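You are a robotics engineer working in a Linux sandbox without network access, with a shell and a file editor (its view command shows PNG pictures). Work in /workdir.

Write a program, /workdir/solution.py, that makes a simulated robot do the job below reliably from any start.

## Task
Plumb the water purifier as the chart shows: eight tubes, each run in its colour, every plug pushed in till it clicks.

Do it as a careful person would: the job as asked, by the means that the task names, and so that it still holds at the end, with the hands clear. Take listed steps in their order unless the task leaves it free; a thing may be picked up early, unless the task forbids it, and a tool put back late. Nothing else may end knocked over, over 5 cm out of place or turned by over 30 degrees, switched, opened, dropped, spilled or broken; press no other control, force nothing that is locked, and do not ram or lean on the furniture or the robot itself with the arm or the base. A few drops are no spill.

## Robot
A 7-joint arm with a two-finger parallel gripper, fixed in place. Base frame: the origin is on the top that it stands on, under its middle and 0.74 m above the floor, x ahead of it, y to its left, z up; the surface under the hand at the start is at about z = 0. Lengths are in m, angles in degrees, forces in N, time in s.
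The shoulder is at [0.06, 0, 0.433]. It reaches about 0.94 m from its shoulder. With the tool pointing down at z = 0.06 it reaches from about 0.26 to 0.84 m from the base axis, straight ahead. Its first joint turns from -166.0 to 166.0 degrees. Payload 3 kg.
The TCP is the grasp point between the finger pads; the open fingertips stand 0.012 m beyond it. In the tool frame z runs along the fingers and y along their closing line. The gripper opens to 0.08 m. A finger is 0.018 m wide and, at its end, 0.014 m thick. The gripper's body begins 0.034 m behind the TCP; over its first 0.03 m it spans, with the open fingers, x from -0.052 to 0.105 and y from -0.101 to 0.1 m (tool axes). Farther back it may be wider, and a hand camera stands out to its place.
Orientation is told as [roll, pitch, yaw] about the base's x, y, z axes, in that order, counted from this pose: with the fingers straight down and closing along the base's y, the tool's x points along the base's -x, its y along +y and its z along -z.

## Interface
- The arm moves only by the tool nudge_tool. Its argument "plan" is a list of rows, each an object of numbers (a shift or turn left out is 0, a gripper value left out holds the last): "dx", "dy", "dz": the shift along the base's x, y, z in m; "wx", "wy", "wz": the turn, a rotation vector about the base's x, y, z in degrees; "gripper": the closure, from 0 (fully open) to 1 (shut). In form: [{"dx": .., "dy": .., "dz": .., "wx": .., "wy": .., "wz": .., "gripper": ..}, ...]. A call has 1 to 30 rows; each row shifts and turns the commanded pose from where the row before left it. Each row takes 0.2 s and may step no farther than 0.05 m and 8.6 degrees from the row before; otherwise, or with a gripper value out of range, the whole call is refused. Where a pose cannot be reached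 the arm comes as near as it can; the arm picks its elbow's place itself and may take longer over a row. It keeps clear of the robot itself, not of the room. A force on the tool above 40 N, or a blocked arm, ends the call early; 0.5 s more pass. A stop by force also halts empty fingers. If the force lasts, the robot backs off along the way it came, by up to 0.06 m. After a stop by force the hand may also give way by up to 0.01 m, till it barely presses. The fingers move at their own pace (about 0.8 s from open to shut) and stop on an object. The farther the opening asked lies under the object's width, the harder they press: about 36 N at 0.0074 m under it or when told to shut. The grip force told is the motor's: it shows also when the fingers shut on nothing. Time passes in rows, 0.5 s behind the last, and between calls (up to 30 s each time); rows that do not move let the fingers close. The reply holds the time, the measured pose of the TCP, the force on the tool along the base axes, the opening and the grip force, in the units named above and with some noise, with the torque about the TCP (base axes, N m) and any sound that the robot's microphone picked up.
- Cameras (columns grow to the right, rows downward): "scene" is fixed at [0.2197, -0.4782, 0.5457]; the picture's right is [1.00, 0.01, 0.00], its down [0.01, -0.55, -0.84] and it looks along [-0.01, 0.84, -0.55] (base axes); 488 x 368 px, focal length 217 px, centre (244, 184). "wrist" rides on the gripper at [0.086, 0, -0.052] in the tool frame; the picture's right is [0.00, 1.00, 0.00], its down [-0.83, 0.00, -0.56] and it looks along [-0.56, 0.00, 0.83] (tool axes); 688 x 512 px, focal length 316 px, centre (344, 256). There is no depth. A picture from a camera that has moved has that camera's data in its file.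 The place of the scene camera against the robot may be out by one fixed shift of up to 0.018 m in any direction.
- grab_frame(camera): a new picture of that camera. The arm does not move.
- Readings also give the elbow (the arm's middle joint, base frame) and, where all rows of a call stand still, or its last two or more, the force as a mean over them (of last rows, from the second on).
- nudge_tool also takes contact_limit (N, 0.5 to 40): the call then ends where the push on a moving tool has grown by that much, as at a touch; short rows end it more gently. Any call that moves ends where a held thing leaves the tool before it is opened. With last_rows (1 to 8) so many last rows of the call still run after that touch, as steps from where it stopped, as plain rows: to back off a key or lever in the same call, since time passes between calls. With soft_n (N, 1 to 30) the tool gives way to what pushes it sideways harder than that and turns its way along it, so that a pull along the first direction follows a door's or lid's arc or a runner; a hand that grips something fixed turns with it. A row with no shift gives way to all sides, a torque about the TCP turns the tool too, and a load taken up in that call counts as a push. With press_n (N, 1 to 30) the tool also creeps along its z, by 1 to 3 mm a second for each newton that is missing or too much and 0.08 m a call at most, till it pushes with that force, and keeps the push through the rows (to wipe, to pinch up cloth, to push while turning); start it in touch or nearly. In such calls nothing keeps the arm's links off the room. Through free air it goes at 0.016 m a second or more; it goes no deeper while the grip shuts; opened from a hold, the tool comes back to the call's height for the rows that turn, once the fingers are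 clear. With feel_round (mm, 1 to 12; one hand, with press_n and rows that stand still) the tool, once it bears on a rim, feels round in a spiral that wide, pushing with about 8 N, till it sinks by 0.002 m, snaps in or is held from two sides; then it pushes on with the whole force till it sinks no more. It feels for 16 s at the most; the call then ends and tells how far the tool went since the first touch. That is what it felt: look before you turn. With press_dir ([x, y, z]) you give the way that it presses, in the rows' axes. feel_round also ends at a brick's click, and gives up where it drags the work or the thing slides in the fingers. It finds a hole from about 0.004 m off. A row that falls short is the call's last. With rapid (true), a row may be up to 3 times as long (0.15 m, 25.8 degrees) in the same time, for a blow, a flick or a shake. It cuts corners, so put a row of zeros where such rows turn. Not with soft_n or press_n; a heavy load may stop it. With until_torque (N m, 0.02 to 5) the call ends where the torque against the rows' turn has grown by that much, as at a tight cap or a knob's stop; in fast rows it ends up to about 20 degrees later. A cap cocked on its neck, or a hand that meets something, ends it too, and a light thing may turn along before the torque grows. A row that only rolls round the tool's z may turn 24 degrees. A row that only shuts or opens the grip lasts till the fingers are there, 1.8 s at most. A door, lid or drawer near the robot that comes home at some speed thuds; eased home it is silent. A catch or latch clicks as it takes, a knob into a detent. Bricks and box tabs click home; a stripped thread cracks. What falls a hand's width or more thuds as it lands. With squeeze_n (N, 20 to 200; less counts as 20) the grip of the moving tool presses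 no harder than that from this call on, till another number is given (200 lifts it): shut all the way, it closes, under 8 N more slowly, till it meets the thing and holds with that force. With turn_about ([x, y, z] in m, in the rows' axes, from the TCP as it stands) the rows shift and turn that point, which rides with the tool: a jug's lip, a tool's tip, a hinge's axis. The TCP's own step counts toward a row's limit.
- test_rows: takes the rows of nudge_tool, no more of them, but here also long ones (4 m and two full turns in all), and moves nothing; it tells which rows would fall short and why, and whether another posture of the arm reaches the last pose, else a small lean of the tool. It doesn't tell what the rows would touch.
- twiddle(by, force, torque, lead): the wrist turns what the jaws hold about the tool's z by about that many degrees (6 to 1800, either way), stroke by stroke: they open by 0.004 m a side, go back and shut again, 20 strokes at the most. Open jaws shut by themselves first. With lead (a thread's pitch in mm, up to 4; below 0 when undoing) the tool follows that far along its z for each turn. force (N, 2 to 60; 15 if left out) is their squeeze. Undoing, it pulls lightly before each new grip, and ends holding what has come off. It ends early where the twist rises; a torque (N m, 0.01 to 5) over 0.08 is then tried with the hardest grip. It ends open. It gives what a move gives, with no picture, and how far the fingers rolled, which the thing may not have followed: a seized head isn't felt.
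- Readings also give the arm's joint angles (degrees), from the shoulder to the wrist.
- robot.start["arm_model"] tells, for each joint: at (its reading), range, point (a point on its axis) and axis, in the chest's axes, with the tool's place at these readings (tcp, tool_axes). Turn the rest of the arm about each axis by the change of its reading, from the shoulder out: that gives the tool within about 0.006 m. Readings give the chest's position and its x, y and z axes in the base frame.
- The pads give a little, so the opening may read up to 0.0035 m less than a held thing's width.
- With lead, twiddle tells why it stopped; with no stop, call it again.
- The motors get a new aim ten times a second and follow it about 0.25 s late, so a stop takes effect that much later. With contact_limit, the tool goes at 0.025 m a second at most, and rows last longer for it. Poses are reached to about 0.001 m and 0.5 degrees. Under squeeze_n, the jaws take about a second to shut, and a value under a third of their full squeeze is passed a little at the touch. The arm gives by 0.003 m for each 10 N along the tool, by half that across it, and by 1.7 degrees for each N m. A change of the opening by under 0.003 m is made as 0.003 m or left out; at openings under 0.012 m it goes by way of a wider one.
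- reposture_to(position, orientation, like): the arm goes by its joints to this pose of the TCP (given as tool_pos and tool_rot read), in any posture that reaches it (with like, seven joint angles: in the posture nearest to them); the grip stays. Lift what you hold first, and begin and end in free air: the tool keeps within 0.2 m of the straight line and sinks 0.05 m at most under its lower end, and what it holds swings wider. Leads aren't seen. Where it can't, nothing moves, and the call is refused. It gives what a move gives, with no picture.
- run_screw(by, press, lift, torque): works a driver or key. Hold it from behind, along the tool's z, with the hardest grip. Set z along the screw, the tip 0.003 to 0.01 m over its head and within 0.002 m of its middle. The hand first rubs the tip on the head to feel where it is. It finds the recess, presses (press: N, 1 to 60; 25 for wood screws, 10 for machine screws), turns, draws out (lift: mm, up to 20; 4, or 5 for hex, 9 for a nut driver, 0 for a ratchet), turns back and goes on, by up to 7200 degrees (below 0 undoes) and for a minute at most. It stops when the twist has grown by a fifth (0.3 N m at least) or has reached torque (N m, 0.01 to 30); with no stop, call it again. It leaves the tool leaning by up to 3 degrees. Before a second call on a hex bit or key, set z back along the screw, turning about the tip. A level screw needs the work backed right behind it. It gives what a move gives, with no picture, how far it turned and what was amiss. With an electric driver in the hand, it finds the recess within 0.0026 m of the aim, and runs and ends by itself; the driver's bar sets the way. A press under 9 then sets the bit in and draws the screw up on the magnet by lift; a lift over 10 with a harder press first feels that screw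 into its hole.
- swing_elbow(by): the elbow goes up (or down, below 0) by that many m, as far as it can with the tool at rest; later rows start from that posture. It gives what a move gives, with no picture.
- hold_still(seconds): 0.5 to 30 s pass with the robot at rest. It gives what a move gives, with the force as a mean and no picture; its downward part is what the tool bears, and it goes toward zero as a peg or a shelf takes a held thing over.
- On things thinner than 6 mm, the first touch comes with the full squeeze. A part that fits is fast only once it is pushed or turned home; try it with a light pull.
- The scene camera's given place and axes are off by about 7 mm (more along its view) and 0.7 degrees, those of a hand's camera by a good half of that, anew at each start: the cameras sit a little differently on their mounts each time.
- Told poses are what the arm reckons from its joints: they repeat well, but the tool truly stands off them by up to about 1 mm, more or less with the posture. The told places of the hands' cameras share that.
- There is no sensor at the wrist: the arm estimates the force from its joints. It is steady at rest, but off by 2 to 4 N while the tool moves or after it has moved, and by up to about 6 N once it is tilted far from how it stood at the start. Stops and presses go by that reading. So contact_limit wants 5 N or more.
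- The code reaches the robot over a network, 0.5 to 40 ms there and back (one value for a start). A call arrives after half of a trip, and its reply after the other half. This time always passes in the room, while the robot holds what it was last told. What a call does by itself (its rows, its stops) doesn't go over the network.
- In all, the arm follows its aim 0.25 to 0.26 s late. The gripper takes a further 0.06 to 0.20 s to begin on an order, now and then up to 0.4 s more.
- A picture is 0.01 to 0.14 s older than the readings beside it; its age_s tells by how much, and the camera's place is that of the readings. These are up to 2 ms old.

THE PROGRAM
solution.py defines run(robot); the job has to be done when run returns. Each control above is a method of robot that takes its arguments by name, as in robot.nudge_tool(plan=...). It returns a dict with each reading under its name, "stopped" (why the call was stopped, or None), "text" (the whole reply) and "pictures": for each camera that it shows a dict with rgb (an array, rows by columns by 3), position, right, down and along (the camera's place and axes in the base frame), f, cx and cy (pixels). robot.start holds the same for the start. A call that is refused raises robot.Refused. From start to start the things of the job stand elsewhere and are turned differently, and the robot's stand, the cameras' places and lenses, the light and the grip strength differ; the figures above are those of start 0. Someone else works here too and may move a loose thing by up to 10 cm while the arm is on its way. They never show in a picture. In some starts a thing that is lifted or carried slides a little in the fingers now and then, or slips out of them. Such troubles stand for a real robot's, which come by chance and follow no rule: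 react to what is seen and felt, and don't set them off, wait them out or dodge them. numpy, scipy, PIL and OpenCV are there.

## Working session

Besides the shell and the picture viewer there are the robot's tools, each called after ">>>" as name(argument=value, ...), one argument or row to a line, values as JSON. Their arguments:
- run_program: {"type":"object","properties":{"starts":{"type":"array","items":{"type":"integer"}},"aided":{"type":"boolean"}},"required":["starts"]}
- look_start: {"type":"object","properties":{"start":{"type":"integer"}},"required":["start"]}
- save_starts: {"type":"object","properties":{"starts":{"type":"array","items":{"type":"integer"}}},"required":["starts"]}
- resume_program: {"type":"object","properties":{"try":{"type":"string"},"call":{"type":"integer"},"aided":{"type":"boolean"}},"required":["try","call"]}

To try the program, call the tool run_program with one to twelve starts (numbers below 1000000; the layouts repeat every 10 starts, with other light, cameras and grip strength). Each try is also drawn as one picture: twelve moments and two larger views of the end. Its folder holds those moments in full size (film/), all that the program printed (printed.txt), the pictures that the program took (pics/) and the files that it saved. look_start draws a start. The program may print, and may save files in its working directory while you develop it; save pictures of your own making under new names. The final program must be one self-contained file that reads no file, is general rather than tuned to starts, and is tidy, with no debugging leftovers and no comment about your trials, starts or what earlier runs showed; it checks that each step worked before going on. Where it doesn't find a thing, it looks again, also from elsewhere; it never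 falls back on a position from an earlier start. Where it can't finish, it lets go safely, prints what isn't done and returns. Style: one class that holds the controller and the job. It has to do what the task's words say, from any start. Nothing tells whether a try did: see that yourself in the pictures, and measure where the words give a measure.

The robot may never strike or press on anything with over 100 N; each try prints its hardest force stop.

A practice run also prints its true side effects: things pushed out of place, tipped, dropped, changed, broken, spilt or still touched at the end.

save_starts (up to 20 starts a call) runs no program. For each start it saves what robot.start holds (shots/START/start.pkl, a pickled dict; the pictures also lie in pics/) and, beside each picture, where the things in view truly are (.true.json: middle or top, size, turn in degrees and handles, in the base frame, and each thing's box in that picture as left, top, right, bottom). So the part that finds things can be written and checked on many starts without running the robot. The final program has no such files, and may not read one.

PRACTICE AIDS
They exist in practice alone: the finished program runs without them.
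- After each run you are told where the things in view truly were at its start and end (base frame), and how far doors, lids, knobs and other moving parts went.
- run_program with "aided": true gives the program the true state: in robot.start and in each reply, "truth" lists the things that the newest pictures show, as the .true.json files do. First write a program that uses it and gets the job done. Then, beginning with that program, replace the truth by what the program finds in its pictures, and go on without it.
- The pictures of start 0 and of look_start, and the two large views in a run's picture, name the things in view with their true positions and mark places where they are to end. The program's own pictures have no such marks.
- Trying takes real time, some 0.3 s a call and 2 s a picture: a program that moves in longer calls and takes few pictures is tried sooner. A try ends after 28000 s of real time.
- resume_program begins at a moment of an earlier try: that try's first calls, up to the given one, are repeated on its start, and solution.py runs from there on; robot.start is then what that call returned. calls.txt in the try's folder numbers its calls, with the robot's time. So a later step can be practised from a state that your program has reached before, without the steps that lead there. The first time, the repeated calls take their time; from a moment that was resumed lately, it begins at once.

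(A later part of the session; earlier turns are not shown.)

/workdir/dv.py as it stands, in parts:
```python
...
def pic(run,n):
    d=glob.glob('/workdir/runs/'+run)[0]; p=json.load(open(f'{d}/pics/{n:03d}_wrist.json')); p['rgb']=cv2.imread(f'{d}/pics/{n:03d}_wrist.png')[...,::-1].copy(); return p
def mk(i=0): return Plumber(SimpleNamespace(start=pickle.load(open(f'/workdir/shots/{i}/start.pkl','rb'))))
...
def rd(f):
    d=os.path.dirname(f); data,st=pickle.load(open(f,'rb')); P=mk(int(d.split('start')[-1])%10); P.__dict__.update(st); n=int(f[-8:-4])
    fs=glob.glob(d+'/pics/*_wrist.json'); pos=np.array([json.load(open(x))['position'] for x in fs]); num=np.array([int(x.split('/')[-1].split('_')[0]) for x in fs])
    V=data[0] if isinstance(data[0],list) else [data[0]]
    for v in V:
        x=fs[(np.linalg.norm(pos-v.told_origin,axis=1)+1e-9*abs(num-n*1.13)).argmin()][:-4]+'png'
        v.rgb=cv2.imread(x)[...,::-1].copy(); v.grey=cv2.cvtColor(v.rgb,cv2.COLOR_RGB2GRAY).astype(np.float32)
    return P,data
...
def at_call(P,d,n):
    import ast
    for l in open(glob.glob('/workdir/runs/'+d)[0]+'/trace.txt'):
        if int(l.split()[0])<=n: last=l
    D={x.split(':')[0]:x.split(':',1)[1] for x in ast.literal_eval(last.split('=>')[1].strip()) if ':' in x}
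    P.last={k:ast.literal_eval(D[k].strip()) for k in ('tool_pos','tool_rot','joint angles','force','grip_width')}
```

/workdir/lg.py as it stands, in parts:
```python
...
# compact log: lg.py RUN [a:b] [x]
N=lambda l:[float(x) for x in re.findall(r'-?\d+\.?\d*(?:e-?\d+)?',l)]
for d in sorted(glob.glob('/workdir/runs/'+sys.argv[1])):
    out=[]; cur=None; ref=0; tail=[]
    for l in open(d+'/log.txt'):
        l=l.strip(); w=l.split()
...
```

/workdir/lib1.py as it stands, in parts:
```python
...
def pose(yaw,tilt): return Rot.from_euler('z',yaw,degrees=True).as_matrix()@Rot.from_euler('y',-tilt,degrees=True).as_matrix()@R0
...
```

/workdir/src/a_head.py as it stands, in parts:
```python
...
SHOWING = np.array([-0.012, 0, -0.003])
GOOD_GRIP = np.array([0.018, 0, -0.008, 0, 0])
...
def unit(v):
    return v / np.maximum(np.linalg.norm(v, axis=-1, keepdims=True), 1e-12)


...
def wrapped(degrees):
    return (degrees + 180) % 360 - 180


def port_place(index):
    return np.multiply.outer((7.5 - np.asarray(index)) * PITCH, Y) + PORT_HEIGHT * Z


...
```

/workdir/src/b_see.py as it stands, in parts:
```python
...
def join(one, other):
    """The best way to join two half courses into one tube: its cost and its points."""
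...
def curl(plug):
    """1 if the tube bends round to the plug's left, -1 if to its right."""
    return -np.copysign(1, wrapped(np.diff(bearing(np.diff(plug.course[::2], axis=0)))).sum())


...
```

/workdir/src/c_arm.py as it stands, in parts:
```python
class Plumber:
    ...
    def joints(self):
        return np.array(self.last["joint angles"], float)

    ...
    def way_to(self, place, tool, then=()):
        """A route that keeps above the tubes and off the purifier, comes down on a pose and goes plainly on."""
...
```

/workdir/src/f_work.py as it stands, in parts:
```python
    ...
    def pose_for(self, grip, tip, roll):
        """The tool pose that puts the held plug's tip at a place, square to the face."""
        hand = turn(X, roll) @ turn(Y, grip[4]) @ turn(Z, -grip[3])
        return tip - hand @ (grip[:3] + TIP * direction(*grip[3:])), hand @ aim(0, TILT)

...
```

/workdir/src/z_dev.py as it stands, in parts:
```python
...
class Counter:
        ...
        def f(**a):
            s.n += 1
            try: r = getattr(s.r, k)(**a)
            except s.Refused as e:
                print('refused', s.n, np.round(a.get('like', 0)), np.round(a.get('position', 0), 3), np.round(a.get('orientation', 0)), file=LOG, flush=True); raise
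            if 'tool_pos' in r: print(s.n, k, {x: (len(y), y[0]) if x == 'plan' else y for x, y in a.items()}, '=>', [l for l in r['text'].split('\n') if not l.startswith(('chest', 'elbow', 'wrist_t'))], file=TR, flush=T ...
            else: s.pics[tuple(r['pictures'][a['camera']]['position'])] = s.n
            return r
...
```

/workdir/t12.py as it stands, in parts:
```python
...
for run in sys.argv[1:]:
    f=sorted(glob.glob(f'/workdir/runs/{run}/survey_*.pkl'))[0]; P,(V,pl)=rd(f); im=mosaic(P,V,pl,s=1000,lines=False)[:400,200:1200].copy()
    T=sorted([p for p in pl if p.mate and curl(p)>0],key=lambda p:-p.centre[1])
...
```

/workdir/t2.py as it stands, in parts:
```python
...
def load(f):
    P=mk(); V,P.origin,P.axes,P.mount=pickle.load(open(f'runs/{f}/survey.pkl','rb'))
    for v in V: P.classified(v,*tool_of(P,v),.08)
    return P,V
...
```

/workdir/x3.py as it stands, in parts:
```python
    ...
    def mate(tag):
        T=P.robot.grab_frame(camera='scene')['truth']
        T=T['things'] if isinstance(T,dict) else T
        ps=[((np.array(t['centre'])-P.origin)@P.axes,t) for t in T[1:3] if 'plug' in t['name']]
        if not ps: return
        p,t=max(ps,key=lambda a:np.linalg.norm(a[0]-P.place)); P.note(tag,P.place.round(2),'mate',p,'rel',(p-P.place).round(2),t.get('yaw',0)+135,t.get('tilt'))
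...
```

View /workdir/v/a.png

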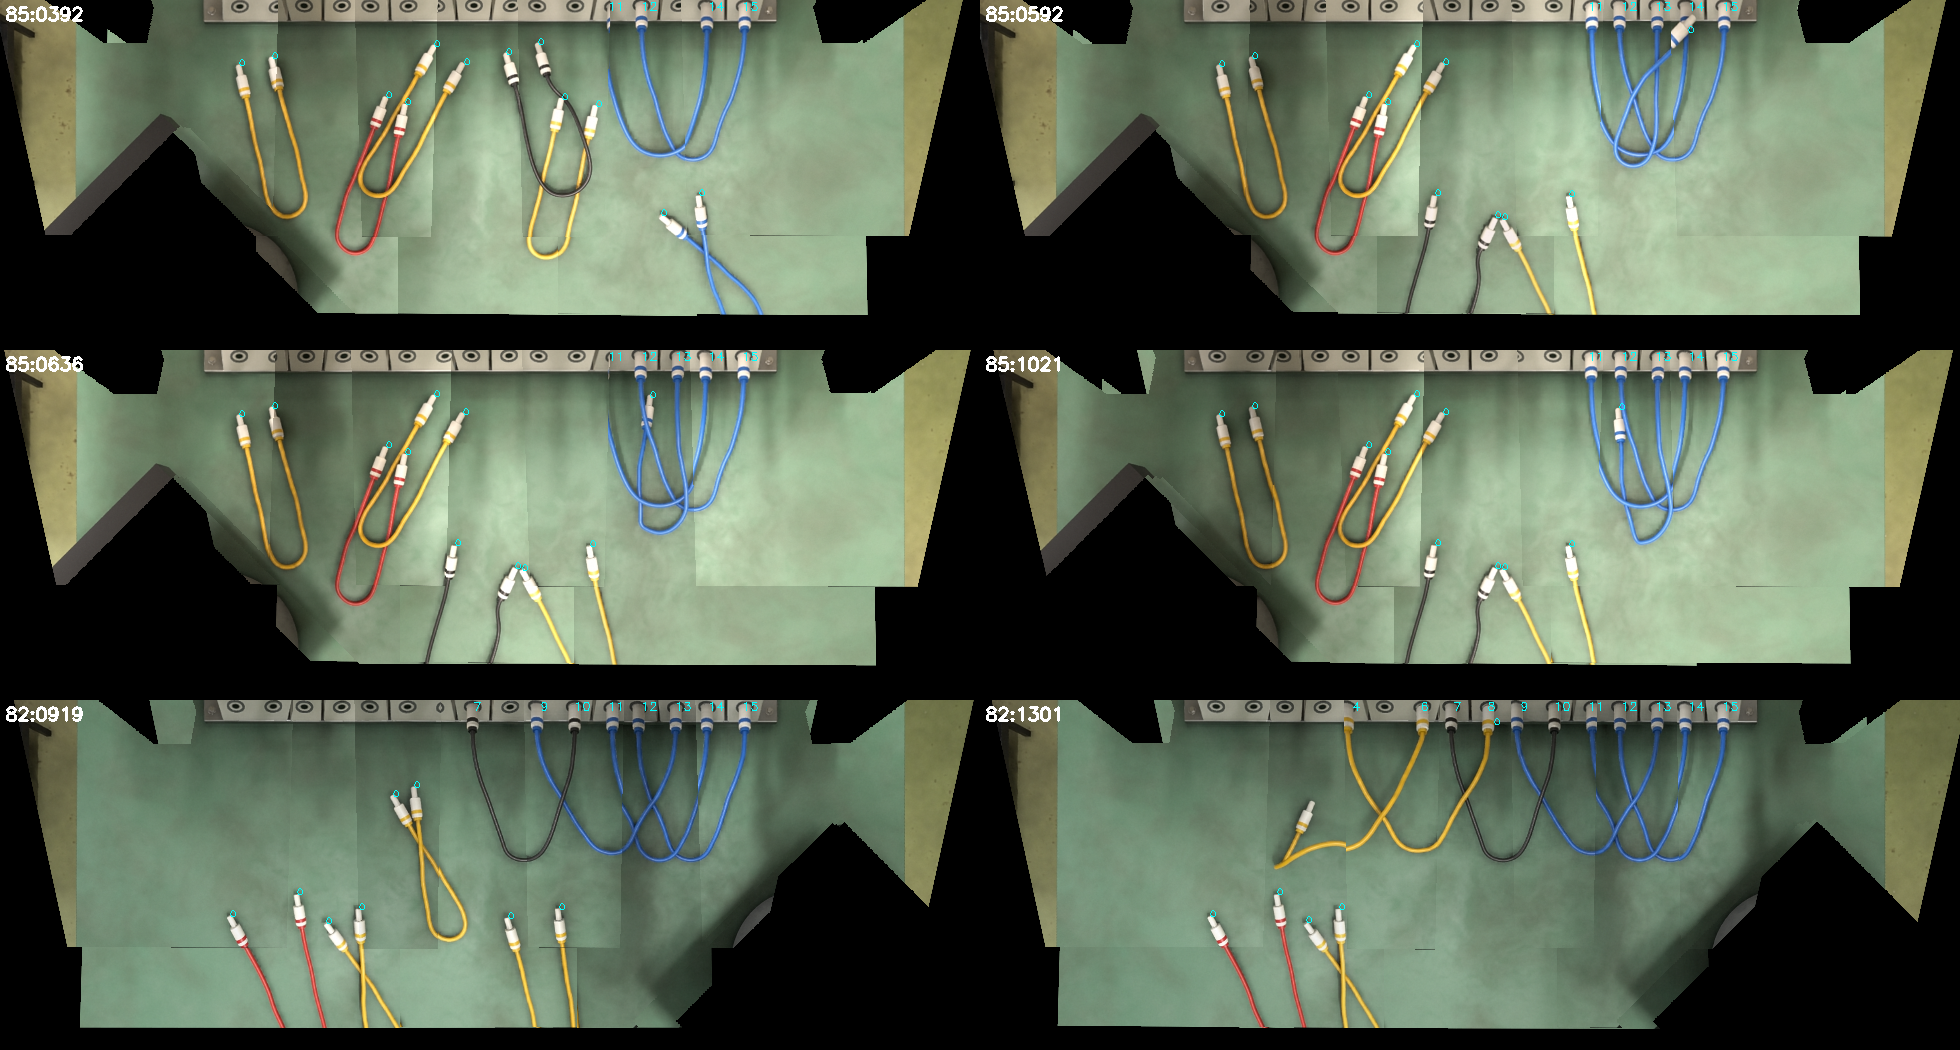

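```bash
cd /workdir && cat > pk.py <<'E'
# landing stats of parks and hauls
import sys,re,glob,pickle,numpy as np
from dv import *
N=lambda l:[float(x) for x in re.findall(r'-?\d+\.?\d*(?:e-?\d+)?',l)]
R=[];H=[]
def cross(p): return (p.mate.centre-p.centre)@np.cross(Z,unit(p.axis+p.mate.axis))*curl(p)
for d in sorted(glob.glob('/workdir/runs/'+sys.argv[1])):
    fs=sorted(glob.glob(d+'/survey_*.pkl')); ns=[int(f[-8:-4]) for f in fs]; L=open(d+'/log.txt').read().split('== ')[1:]
    for blk in L:
        head=blk.split('\n')[0].split(); n=int(head[-1])
        if 'TROUBLE' in blk or n not in ns or ns.index(n)+1==len(ns): continue
        a=pickle.load(open(fs[ns.index(n)],'rb'))[0][1]; b=pickle.load(open(fs[ns.index(n)+1],'rb'))[0][1]
        m=re.search(r'PARK (\w+) (.*)',blk)
        if m:
            v=N(m[2]); p=min(a,key=lambda q:np.linalg.norm(q.centre-v[:3])); s=curl(p); to=np.array(v[7:9])
            q=min((q for q in b if q.colour==m[1] and q.port is None),key=lambda q:np.linalg.norm(q.centre[:2]-to))
            R.append((v[5],f"{d[-2:]}:{n} st{v[5]*1e3:.0f} top{v[10]} w{cross(p)*1e3:.0f} > held {(q.centre[0]-to[0])*1e3:.0f},{(q.centre[1]-to[1])*s*1e3:.0f},{wrapped(q.pose[3])*s:.0f}° mate {(q.mate.centre[0]-to[0])*1e3:.0f},{(q.mate.centre[1]-to[1])*s*1e3:.0f},{wrapped(q.mate.pose[3])*s:.0f}° curl{curl(q)*s:.0f} w{cross(q)*1e3:.0f}"))
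        elif head[1]=='->' and 'push True' in blk:
            port=int(head[2]); v=N(re.search('relook (.*)',blk)[1]); p=min(a,key=lambda q:np.linalg.norm(q.centre-v[:3])); q=next(q for q in b if q.port==port); s=curl(p)
            H.append((cross(p),f"{d[-2:]}:{n} p{port} top{re.search(r'bring .* top (.*)',blk)[1]} w{cross(p)*1e3:.0f} z{p.centre[2]*1e3:.0f} > {q.mate.centre[0]*1e3:.0f},{(q.mate.centre[1]-q.centre[1])*s*1e3:.0f},{wrapped(q.mate.pose[3])*s:.0f}°"))
if 'p' in sys.argv[2]:
    for r in sorted(R): print(r[1])
if 'h' in sys.argv[2]: print(' | '.join(h[1] for h in sorted(H)))
E
python pk.py '030*' ph
```

```text
80:1168 st8 top0.38 w100 > held -2,5,10° mate -28,91,29° curl1 w90
80:1221 st8 top0.38 w90 > held -1,5,11° mate -31,94,29° curl1 w93
80:1268 st8 top0.38 w93 > held -1,5,10° mate -33,96,29° curl1 w96
80:1314 st8 top0.38 w96 > held 0,6,11° mate -31,92,30° curl1 w92
80:1360 st8 top0.38 w92 > held -0,0,7° mate -32,94,29° curl1 w99
80:1405 st8 top0.38 w99 > held -0,6,11° mate -34,96,31° curl1 w96
80:1451 st8 top0.38 w96 > held -1,5,11° mate -33,96,30° curl1 w97
80:1500 st8 top0.38 w97 > held -0,3,8° mate -32,95,29° curl1 w97
80:38 st8 top0.38 w48 > held 0,-4,-3° mate 0,80,11° curl1 w84
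80:407 st8 top0.38 w49 > held 0,4,9° mate -24,86,25° curl1 w86
80:642 st8 top0.38 w-37 > held 0,-1,4° mate -6,65,12° curl1 w66
80:691 st8 top0.38 w47 > held -13,-11,-0° mate 3,75,8° curl1 w84
80:868 st8 top0.38 w48 > held 0,1,13° mate -47,90,30° curl1 w100
81:1332 st8 top0.38 w-58 > held 2,2,3° mate -14,86,19° curl1 w85
81:1543 st8 top0.38 w85 > held 1,1,11° mate -42,106,34° curl1 w112
81:209 st8 top0.38 w-43 > held -1,-1,14° mate -48,84,37° curl1 w97
81:39 st8 top0.38 w44 > held -1,3,8° mate -33,95,31° curl1 w97
81:434 st8 top0.38 w50 > held 0,3,9° mate -24,77,24° curl1 w78
81:484 st8 top0.38 w45 > held -1,1,11° mate -41,98,35° curl1 w104
81:762 st8 top0.38 w-83 > held 1,-9,-11° mate -76,-105,-72° curl1 w-120
82:343 st8 top0.38 w50 > held 0,1,7° mate -12,71,16° curl1 w70
82:867 st8 top0.38 w62 > held 1,4,8° mate -28,93,27° curl1 w93
83:311 st8 top0.38 w54 > held -17,-10,14° mate -36,94,31° curl1 w103
84:1117 st8 top0.38 w82 > held -1,-5,-4° mate -72,-157,-42° curl-1 w166
84:322 st8 top0.34 w38 > held 0,-1,9° mate -416,-103,-164° curl-1 w382
84:375 st8 top0.38 w47 > held -2,4,9° mate -22,74,21° curl1 w72
84:38 st8 top0.38 w48 > held -1,0,6° mate -30,93,29° curl1 w97
84:481 st8 top0.38 w46 > held -1,2,6° mate -13,75,16° curl1 w74
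85:392 st8 top0.38 w48 > held -0,-0,11° mate -31,81,24° curl1 w87
85:448 st8 top0.38 w55 > held -1,6,11° mate -32,95,30° curl1 w94
86:258 st8 top0.38 w40 > held -2,1,4° mate -32,98,29° curl1 w102
86:88 st8 top0.38 w-45 > held -1,-2,5° mate -19,-37,-47° curl1 w-39
87:1384 st8 top0.38 w-0 > held 1,1,2° mate -6,-94,-15° curl-1 w95
87:38 st8 top0.38 w48 > held -9,-8,-1° mate 2,79,7° curl1 w87
87:681 st8 top0.38 w50 > held -0,-1,6° mate -25,85,25° curl1 w90
87:730 st8 top0.38 w-0 > held -3,1,-3° mate -11,-42,-36° curl1 w-43
87:788 st8 top0.38 w-43 > held 2,0,0° mate -8,-44,-35° curl1 w-45
87:959 st8 top0.38 w45 > held -40,95,27° mate 97,-88,-42° curl-1 w163
88:1213 st8 top0.38 w90 > held -1,7,14° mate -32,89,29° curl1 w88
88:250 st8 top0.38 w57 > held -3,-1,-17° mate 2,133,14° curl1 w133
88:51 st8 top0.38 w48 > held 0,1,6° mate -14,81,18° curl1 w81
88:540 st8 top0.38 w137 > held -2,3,17° mate -46,86,27° curl1 w94
88:590 st8 top0.38 w94 > held -4,2,28° mate -71,84,45° curl1 w105
88:636 st8 top0.38 w105 > held -3,-1,18° mate -50,89,36° curl1 w102
88:685 st8 top0.38 w47 > held -1,2,10° mate -41,92,30° curl1 w99
88:730 st8 top0.38 w98 > held 1,3,22° mate -60,109,40° curl1 w123
88:833 st8 top0.38 w-55 > held -1,1,4° mate -10,64,12° curl1 w63
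88:883 st8 top0.38 w133 > held -2,2,25° mate -53,92,38° curl1 w102
89:231 st8 top0.38 w48 > held 1,-2,12° mate -43,99,36° curl1 w110
89:34 st8 top0.38 w48 > held 0,1,1° mate -29,68,13° curl1 w70
89:518 st8 top0.38 w48 > held 1,1,5° mate -17,81,21° curl1 w82
89:565 st8 top0.38 w48 > held 11,5,19° mate -24,79,35° curl1 w81
89:736 st8 top0.38 w48 > held 1,1,4° mate -29,94,29° curl1 w97
81:593 st44 top0.36 w28 > held -2,8,19° mate -15,47,18° curl1 w41
81:941 st44 top0.36 w30 > held -3,-5,-13° mate -10,53,26° curl-1 w-58
82:53 st44 top0.36 w27 > held -1,2,-8° mate -12,48,32° curl-1 w-46
86:37 st44 top0.36 w23 > held -2,1,-9° mate -12,45,42° curl-1 w-45
87:419 st44 top0.36 w29 > held 2,8,-3° mate -11,48,37° curl-1 w-41
87:476 st44 top0.36 w32 > held -11,47,31° mate -415,-35,179° curl1 w390
88:1449 st44 top0.36 w49 > held -1,7,-4° mate -13,53,29° curl-1 w-47
80:459 st53 top0.35 w17 > held -1,5,-4° mate -10,41,27° curl-1 w-37
82:113 st53 top0.35 w18 > held -2,0,-4° mate -7,28,21° curl-1 w-28
88:346 st62 top0.35 w18 > held 2,11,2° mate -15,58,36° curl-1 w-50
80:1684 st71 top0.25 w98 > held 1,4,3° mate -8,30,32° curl-1 w-27
82:1950 st71 top0.25 w91 > held 0,7,8° mate -19,-122,-25° curl-1 w131
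82:400 st71 top0.34 w39 > held 11,9,24° mate -6,55,26° curl1 w49
84:538 st71 top0.34 w51 > held -4,-2,-9° mate -19,62,32° curl-1 w-65
85:201 st71 top0.34 w17 > held -0,10,8° mate -21,50,49° curl-1 w-45
84:427 st80 top0.34 w17 > held -2,-0,1° mate -8,44,-3° curl1 w44
81:539 st98 top0.33 w32 > held -0,-6,-3° mate 0,22,-11° curl1 w28
82:585 st107 top0.32 w19 > held 0,7,4° mate -16,43,35° curl-1 w-39
86:137 st125 top0.28 w22 > held -50,-33,-3° mate -64,-106,-16° curl-1 w75
80:1734 st134 top0.31 w-27 > held -2,-21,-11° mate 2,31,-6° curl1 w52
82:164 st134 top0.31 w-28 > held -232,-363,32° mate -222,-408,-8° curl1 w-46
82:919 st134 top0.31 w-24 > held -4,-18,-7° mate -4,28,-7° curl1 w46
88:929 st152 top0.3 w29 > held 4,16,11° mate -20,66,43° curl1 w55
81:1153 p3 top0.38 w-120 z8 > -68,-98,-70° | 84:593 p13 top0.1 w-65 z9 > -85,143,49° | 82:216 p15 top0.38 w-46 z8 > -23,93,18° | 85:502 p13 top0.38 w-45 z12 > -32,-35,-33° | 87:839 p10 top0.38 w-45 z8 > -63,124,39° | 87:1011 p8 top0.38 w-41 z9 > -49,117,33° | 85:42 p15 top0.38 w39 z9 > -141,129,66° | 81:643 p13 top0.38 w41 z9 > -79,138,42° | 84:960 p6 top0.38 w42 z11 > -95,158,52° | 82:961 p8 top0.38 w46 z9 > -78,138,47° | 89:912 p6 top0.38 w47 z9 > -77,145,46° | 85:258 p11 top0.38 w47 z9 > -82,141,44° | 80:918 p8 top0.38 w47 z8 > -69,131,43° | 80:515 p13 top0.38 w48 z8 > -113,147,58° | 84:87 p12 top0.38 w48 z8 > -51,122,33° | 80:87 p15 top0.38 w48 z8 > -42,111,29° | 89:284 p14 top0.38 w48 z8 > -95,148,54° | 81:96 p15 top0.38 w48 z8 > -47,110,30° | 89:398 p13 top0.38 w48 z8 > -81,140,41° | 83:84 p15 top0.38 w48 z8 > -53,115,33° | 87:537 p13 top0.38 w48 z8 > -90,150,50° | 87:1247 p5 top0.38 w48 z8 > -91,149,45° | 87:116 p12 top0.38 w49 z9 > -61,123,36° | 82:467 p14 top0.38 w49 z8 > -85,146,43° | 88:107 p15 top0.1 w49 z8 > -39,167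,29° | 84:1167 p5 top0.38 w50 z9 > -93,150,45° | 80:1785 p2 top0.38 w52 z9 > -75,131,45° | 82:631 p13 top0.38 w52 z8 > -86,147,48° | 88:973 p13 top0.38 w55 z9 > -129,132,85° | 88:1615 p5 top0.1 w63 z12 > -141,-118,-72° | 82:756 p10 top0.38 w66 z8 > -66,130,39° | 80:746 p10 top0.29 w66 z8 > -34,94,22° | 84:836 p8 top0.38 w69 z10 > -67,130,40° | 89:83 p15 top0.38 w70 z8 > -20,94,35° | 82:1079 p6 top0.29 w70 z8 > -158,-73,-100° | 84:701 p10 top0.38 w73 z11 > -85,128,44° | 80:1039 p6 top0.38 w74 z11 > -88,152,50° | 81:819 p10 top0.38 w78 z9 > -52,107,29° | 89:614 p10 top0.38 w81 z8 > -27,87,18° | 87:240 p11 top0.38 w82 z9 > -95,135,51° | 89:799 p8 top0.38 w82 z8 > -45,106,29° | 88:1499 p6 top0.38 w84 z9 > -88,147,49° | 80:201 p11 top0.38 w85 z9 > -93,129,53° | 88:408 p11 top0.38 w86 z10 > -97,126,53° | 80:1547 p5 top0.38 w86 z8 > -97,154,48° | 87:1144 p6 top0.1 w87 z8 > -77,146,46° | 87:1430 p2 top0.38 w95 z8 > -69,129,41° | 81:1408 p5 top0.38 w96 z8 > -83,141,51° | 84:207 p11 top0.38 w96 z8 > -88,127,47° | 81:266 p14 top0.38 w97 z9 > -69,126,31° | 88:1263 p8 top0.38 w97 z8 > -71,139,44° | 89:1165 p2 top0.38 w100 z9 > -55,118,35° | 86:307 p15 top0.38 w102 z8 > -53,115,33° | 88:1110 p10 top0.1 w103 z9 > -60,130,25° | 81:988 p8 top0.38 w104 z9 > -50,114,31° | 89:1036 p5 top0.38 w109 z9 > -88,136,37° | 81:1590 p2 top0.38 w112 z9 > -71,130,43° | 84:1283 p2 top0.38 w168 z10 > -69,129,41° | 88:1812 p2 top0.38 w403 z9 > -80,121,48°
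```

```bash
cd /workdir && python tr.py 030_start83 151 168 j | cut -c1-170; python tr.py 029_start76 213 228 j | cut -c1-170
```

```text
152 like[ 78 48 -66 125 66 61 6] > [-104.7 178.2 185.8] [ 9. -11. 2.] F[-1. -1. 0.] [ 76 45 -63 126 63 58 7]
153 like[ 79 40 -71 154 73 46 -32] > [-96.1 -38.6 153. ] [21. -8. 3.] F[-2. -1. -0.] [ 78 36 -69 154 71 43 -31]
154 like[ 61 41 -66 163 80 41 -67] > [ -89.9 -201.3 127.8] [30. -9. 1.] F[-1. -0. 0.] [ 58 38 -64 163 78 38 -66]
155 like[ 49 40 -62 166 112 37 -106] > [ -88.2 -255.2 120.1] [33. 7. 0.] F[-1. -0. 1.] [ 49 40 -62 166 112 36 -106]
156 like[ 38 52 -51 161 137 51 -124] > [ -68.5 -255.1 67. ] [33. 19. 0.] F[-1. -0. -0.] [ 38 53 -51 161 138 51 -124]
158 [0. 0. 0.] g0.61 > [ -68.5 -255.1 67. ] [33. 19. 0.] F[-1. 0. 0.] [ 38 53 -51 161 138 51 -124]
159 [ 0.6 0.3 -21.3] > [ -68. -255.3 45.1] [33. 22. -0.] F[-1. -0. 1.] [ 35 57 -47 160 144 55 -128]
160 [ 0.1 0.5 -29.4] cl7 > [ -67.4 -253.9 15.8] [33. 22. -0.] F[-2. -1. -1.] [ 32 62 -42 156 149 57 -129]
161 [0. 0. 0.] g1.00 > [ -67.3 -254.1 15.9] [33. 22. 0.] F[-2. -2. -1.] [ 32 62 -42 156 148 57 -128]
162 [0. 0. 0.] g0.68 > [ -67.3 -254.1 15.9] [33. 22. 0.] F[-1. -1. -1.] [ 32 62 -42 156 148 57 -128]
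163 [ 0. 0. 40.] > [ -68. -253.9 56.4] [33. 22. 0.] F[-1. -1. -1.] [ 36 55 -49 161 142 55 -127]
164 like[ 49 40 -62 166 112 36 -106] > [ -88.3 -254.7 120.2] [33. 7. -0.] F[-2. -1. 0.] [ 48 39 -62 166 112 36 -106]
165 like[ 48 37 -60 165 90 32 -86] > [ -98.3 -255.2 120.1] [32. -5. 0.] F[ 0. -1. 1.] [ 46 35 -59 165 89 30 -86]
166 like[ 47 41 -70 161 54 48 -58] > [-101.3 -279.8 143.1] [ 25. -24. 1.] F[-1. -1. 0.] [ 46 39 -69 161 52 46 -57]
167 like[ 48 69 -82 158 64 79 -65] > [-106.9 -329.5 188. ] [ 9. -27. 2.] F[-1. -2. 1.] [ 48 65 -82 159 62 76 -64]
168 like[ 47 70 -88 161 64 79 -63] > [-110.3 -354.7 209.6] [ 0. -22. 0.] F[ 0. -2. 1.] [ 46 66 -88 161 62 76 -62]
213 like[ 53 48 -63 165 118 42 -94] > [ -75.5 -252.7 119.5] [21. 10. -0.] F[ 0. -1. -0.] [ 53 47 -63 165 118 42 -94]
214 like[ 34 49 -48 160 146 46 -122] > [ -64.9 -253.2 64.9] [21. 22. -0.] F[ 0. -1. -1.] [ 35 50 -48 160 146 46 -121]
216 [0. 0. 0.] g0.57 > [ -64.9 -253. 65. ] [21. 22. 0.] F[ 0. -1. -2.] [ 35 50 -48 160 146 46 -120]
217 [ -0.4 -0.3 -19.1] > [ -65.9 -253.3 45.4] [21. 22. 0.] F[-1. -1. -2.] [ 33 54 -45 158 149 49 -121]
218 [ 0.6 -0. -29.5] cl7 > [ -65.1 -252.8 16.3] [21. 22. 0.] F[-0. -0. -1.] [ 30 59 -40 155 152 51 -122]
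219 [0. 0. 0.] g1.00 > [ -65.1 -252.8 16.4] [21. 22. 0.] F[-0. -0. -0.] [ 30 59 -40 155 152 51 -122]
220 [-4.9 -0. 30. ] cl12 > [ -69.1 -252.7 47. ] [21. 10. 0.] F[ 1. -0. -1.] [ 31 51 -44 155 131 38 -109]
221 [-0.9 -0.1 53. ] cl12 > [ -70.4 -253.4 99.9] [22. 10. 0.] F[-1. 0. -2.] [ 35 38 -52 160 122 31 -107]
222 [-9.6 19. 0.1] cl12 > [ -80.1 -233.8 99.7] [11. 9. 0.] F[ 1. -1. -1.] [ 36 36 -47 160 124 26 -95]
223 [-9.9 17.8 0.3] cl12 > [ -89.8 -216.4 100.5] [ 0. 9. -0.] F[-1. -1. -2.] [ 36 33 -43 160 127 20 -84]
224 [ 28.4 0.4 -34.9] cl12 > [ -61.1 -215.8 64.9] [-0. 21. -0.] F[ 0. -0. -1.] [ 42 50 -44 155 151 31 -94]
225 like[ 52 57 -47 157 148 36 -82] > [ -61.4 -215.8 65.3] [-0. 21. -0.] F[-1. -1. -1.] [ 53 58 -47 157 147 36 -81]
226 [ 10. -0.2 -19.7] cl12 > [ -51.1 -215.8 45.7] [ 0. 21. 0.] F[-0. -1. -3.] [ 50 62 -45 154 149 38 -81]
227 [-0.4 -0.2 4.9] > [ -51.1 -216.3 51. ] [ 0. 21. 0.] F[-0. 1. -1.] [ 51 61 -46 154 148 38 -81]
```

```bash
cd /workdir && cat > t18.py <<'E'
from dv import *
P,(V,pl)=rd('runs/030_start83/survey_0151.pkl'); P.trail=[]; at_call(P,'030_start83',161)
place,tool=P.pose_for(GOOD_GRIP,port_place(12)+SHOWING,0)
ending = [(place + [-0.01, 0, 0.02], tool), (place, tool), (place + 0.035 * X, tool)]
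o=P.steps_to
def st(place,tools,before,swings,line):
    r=o(place,tools,before,swings,line); print(line,place,len(tools),swings,len(r),[(s.lean,round(s.awkward,1),s.joints.round().astype(int).tolist()) for s in r[:2]]); return r
P.steps_to=st
print(P.way_to(*ending[0],ending[1:])[0] is not None)
E
python t18.py
```

```text
False
```

```bash
cd /workdir && python lg.py '030_start80' 14:30 x | cut -c1-130; python lg.py '030_start88' 6:24 x | cut -c1-130;  python lg.py '030_start8[147]' 0:45 x | grep -v PARK | cut -c1-150; python mo.py - 030_start80 1221 030_start88 590 030_start87 959 1011
```

```text
##### 030_start80 steps 34 refused 2
bla=7 868 yel-8 PARK red -140,114,8,-28° st8 g0.2 to -270,170 0.6 0.38 1
yel-8 982 yel=4 @-69,107,8,43° L S17,-8,0 e no(-1.3,9.8,-10.2) OK
1039 yel-6 @-69,-518,11,-12° H S19,-9,2 e no(-0.2,11.4,-11.0) OK
yel=3 1168 yel-5 PARK red -270,171,8,13° st8 g0.2 to -70,320 0 0.38 1
1221 yel-5 c9 PARK red -72,325,9,10° st8 g0.2 to -70,320 0 0.38 1
1268 yel-5 PARK red -71,325,8,11° st8 g0.2 to -70,320 0 0.38 1
1314 yel-5 PARK red -71,325,8,10° st8 g0.2 to -70,320 0 0.38 1
1360 yel-5 PARK red -70,326,9,11° st8 g0.2 to -70,320 0 0.38 1
1405 yel-5 c13 PARK red -70,320,8,7° st8 g0.2 to -70,320 0 0.38 1
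1451 yel-5 c14 PARK red -70,326,8,11° st8 g0.2 to -70,320 0 0.38 1
1500 yel-5 c13 PARK red -71,325,8,11° st8 g0.1 to -70,320 0 0.38 1
yel-5 yel=1 
##### 030_start88 steps 38 refused 0
346 blu-11 PARK yel -23,-233,9,32° st62 g1.3 to -290,115 1.4 0.35 1
408 blu-11 @-305,20,10,19° H S20,-8,2 e no(-1.8,10.3,-12.4) OK
blu=14 540 blu-13 PARK bla -67,-127,7,-15° st8 g0.1 to -100,-60 0.2 0.38 1
590 blu-13 PARK bla -102,-57,8,17° st8 g0.1 to -100,-60 0.1 0.38 1
636 blu-13 PARK bla -104,-58,8,28° st8 g0.2 to -100,-60 0.1 0.38 1
685 blu-13 PARK yel -73,41,7,-1° st8 g0.1 to -70,80 0.8 0.38 1
730 blu-13 PARK bla -150,25,10,30° st8 g0.2 to -70,15 0.1 0.38 1
778 blu-13 PARK bla -69,12,19,-22° st8 g0.2 to -100,15 0 0.38 1 |T2 the arm found no way along the row |retrace
833 blu-13 PARK yel -293,103,9,-5° st8 g0.2 to -290,-120 0.6 0.38 1
883 blu-13 PARK bla -99,14,9,-11° st8 g0.2 to -70,15 0.8 0.38 1
929 blu-13 PARK blu -101,279,10,4° st152 g2.4 to -70,325 0.4 0.3 1
973 blu-13 @-90,259,9,-43° H S20,-8,6 e no(-5.9,10.8,-4.9) OK
1047 blu=9 c5 @-129,-132,14,85° L S20,-13,-6 S20,-14,-6 e OK
bla-10 bla=7 1213 yel-8 PARK yel -198,292,8,-1° st8 g0.2 to -70,305 0.1 0.38 1
yel-8 
##### 030_start81 steps 31 refused 0
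266 blu-14 @-72,364,9,9° H S19,-10,4 e no(-4.0,9.9,-16.4) OK
344 blu=11 MOVE -69,-186,8,31° st8 g4.1 to -60,-162 20 0.2 1
bla-10 886 bla=7 @-52,-13,8,29° L S18,-8,1 e no(-0.8,9.0,-19.4) OK
yel-8 yel=4 1103 yel-3 @-81,-429,38,1° |T the plug is not where it was
1123 yel-3 @-73,-434,16,3° |T the fingers closed to 0.0 m
yel-3 1226 yel=6 @-68,314,17,70° MOVE -67,312,15,70° st71 g2.2 to -90,76 -20 0 1
1379 yel-5 @-118,-481,8,-38° |T the port is out of reach |retrace
1408 yel-5 @-115,-481,8,-35° H S21,-7,4 e no(-1.7,12.3,-9.2) OK
1489 yel=1 @-83,261,11,51° g1.56/0/15 L S19,-9,-6 x e OK
red-2 red=0 
##### 030_start84 steps 24 refused 0
87 blu-12 @-47,-344,8,-2° H S19,-8,2 e no(-2.0,10.8,-11.0) OK
593 blu-13 @-104,-63,9,9° L S18,-8,0 e no(-0.4,10.6,-14.8) OK
blu=9 701 bla-10 @-292,145,11,9° H S21,-7,6 e no(-4.5,10.7,-6.1) OK
777 bla=7 @-85,8,9,44° L S20,-8,3 e no(-1.6,12.3,-9.3) OK
1167 yel-5 @-142,305,9,3° H S16,-9,-0 e no(-1.5,9.1,-14.6) OK
yel=1 red-2 red=0 
##### 030_start87 steps 28 refused 2
85 blu-15 @-77,-366,9,2° |T the port is out of reach |retrace
blu-12 179 blu=15 @-61,-339,8,-36° L S20,-9,0 x e OK
240 blu-11 c12 @-68,-443,9,10° H S20,-9,0 e OK
304 blu=14 l0.74 @-95,-303,15,-51° L S20,-11,-9 |T the plug does not sit well in the hand
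357 blu=14 @-94,-326,8,-46° g2.6/-20/19 L S23,-8,-1 S23,-8,-1 e OK
839 bla-10 @-78,79,8,35° g1.77/0/22 H S18,-8,0 e no(-0.7,9.5,-14.2) OK
1011 yel-8 c11 @-288,56,9,2° g2.25/30/22 H S26,-5,7 S27,-5,7 e no(-0.7,12.1,-7.9) OK
red-2 red=0 
```

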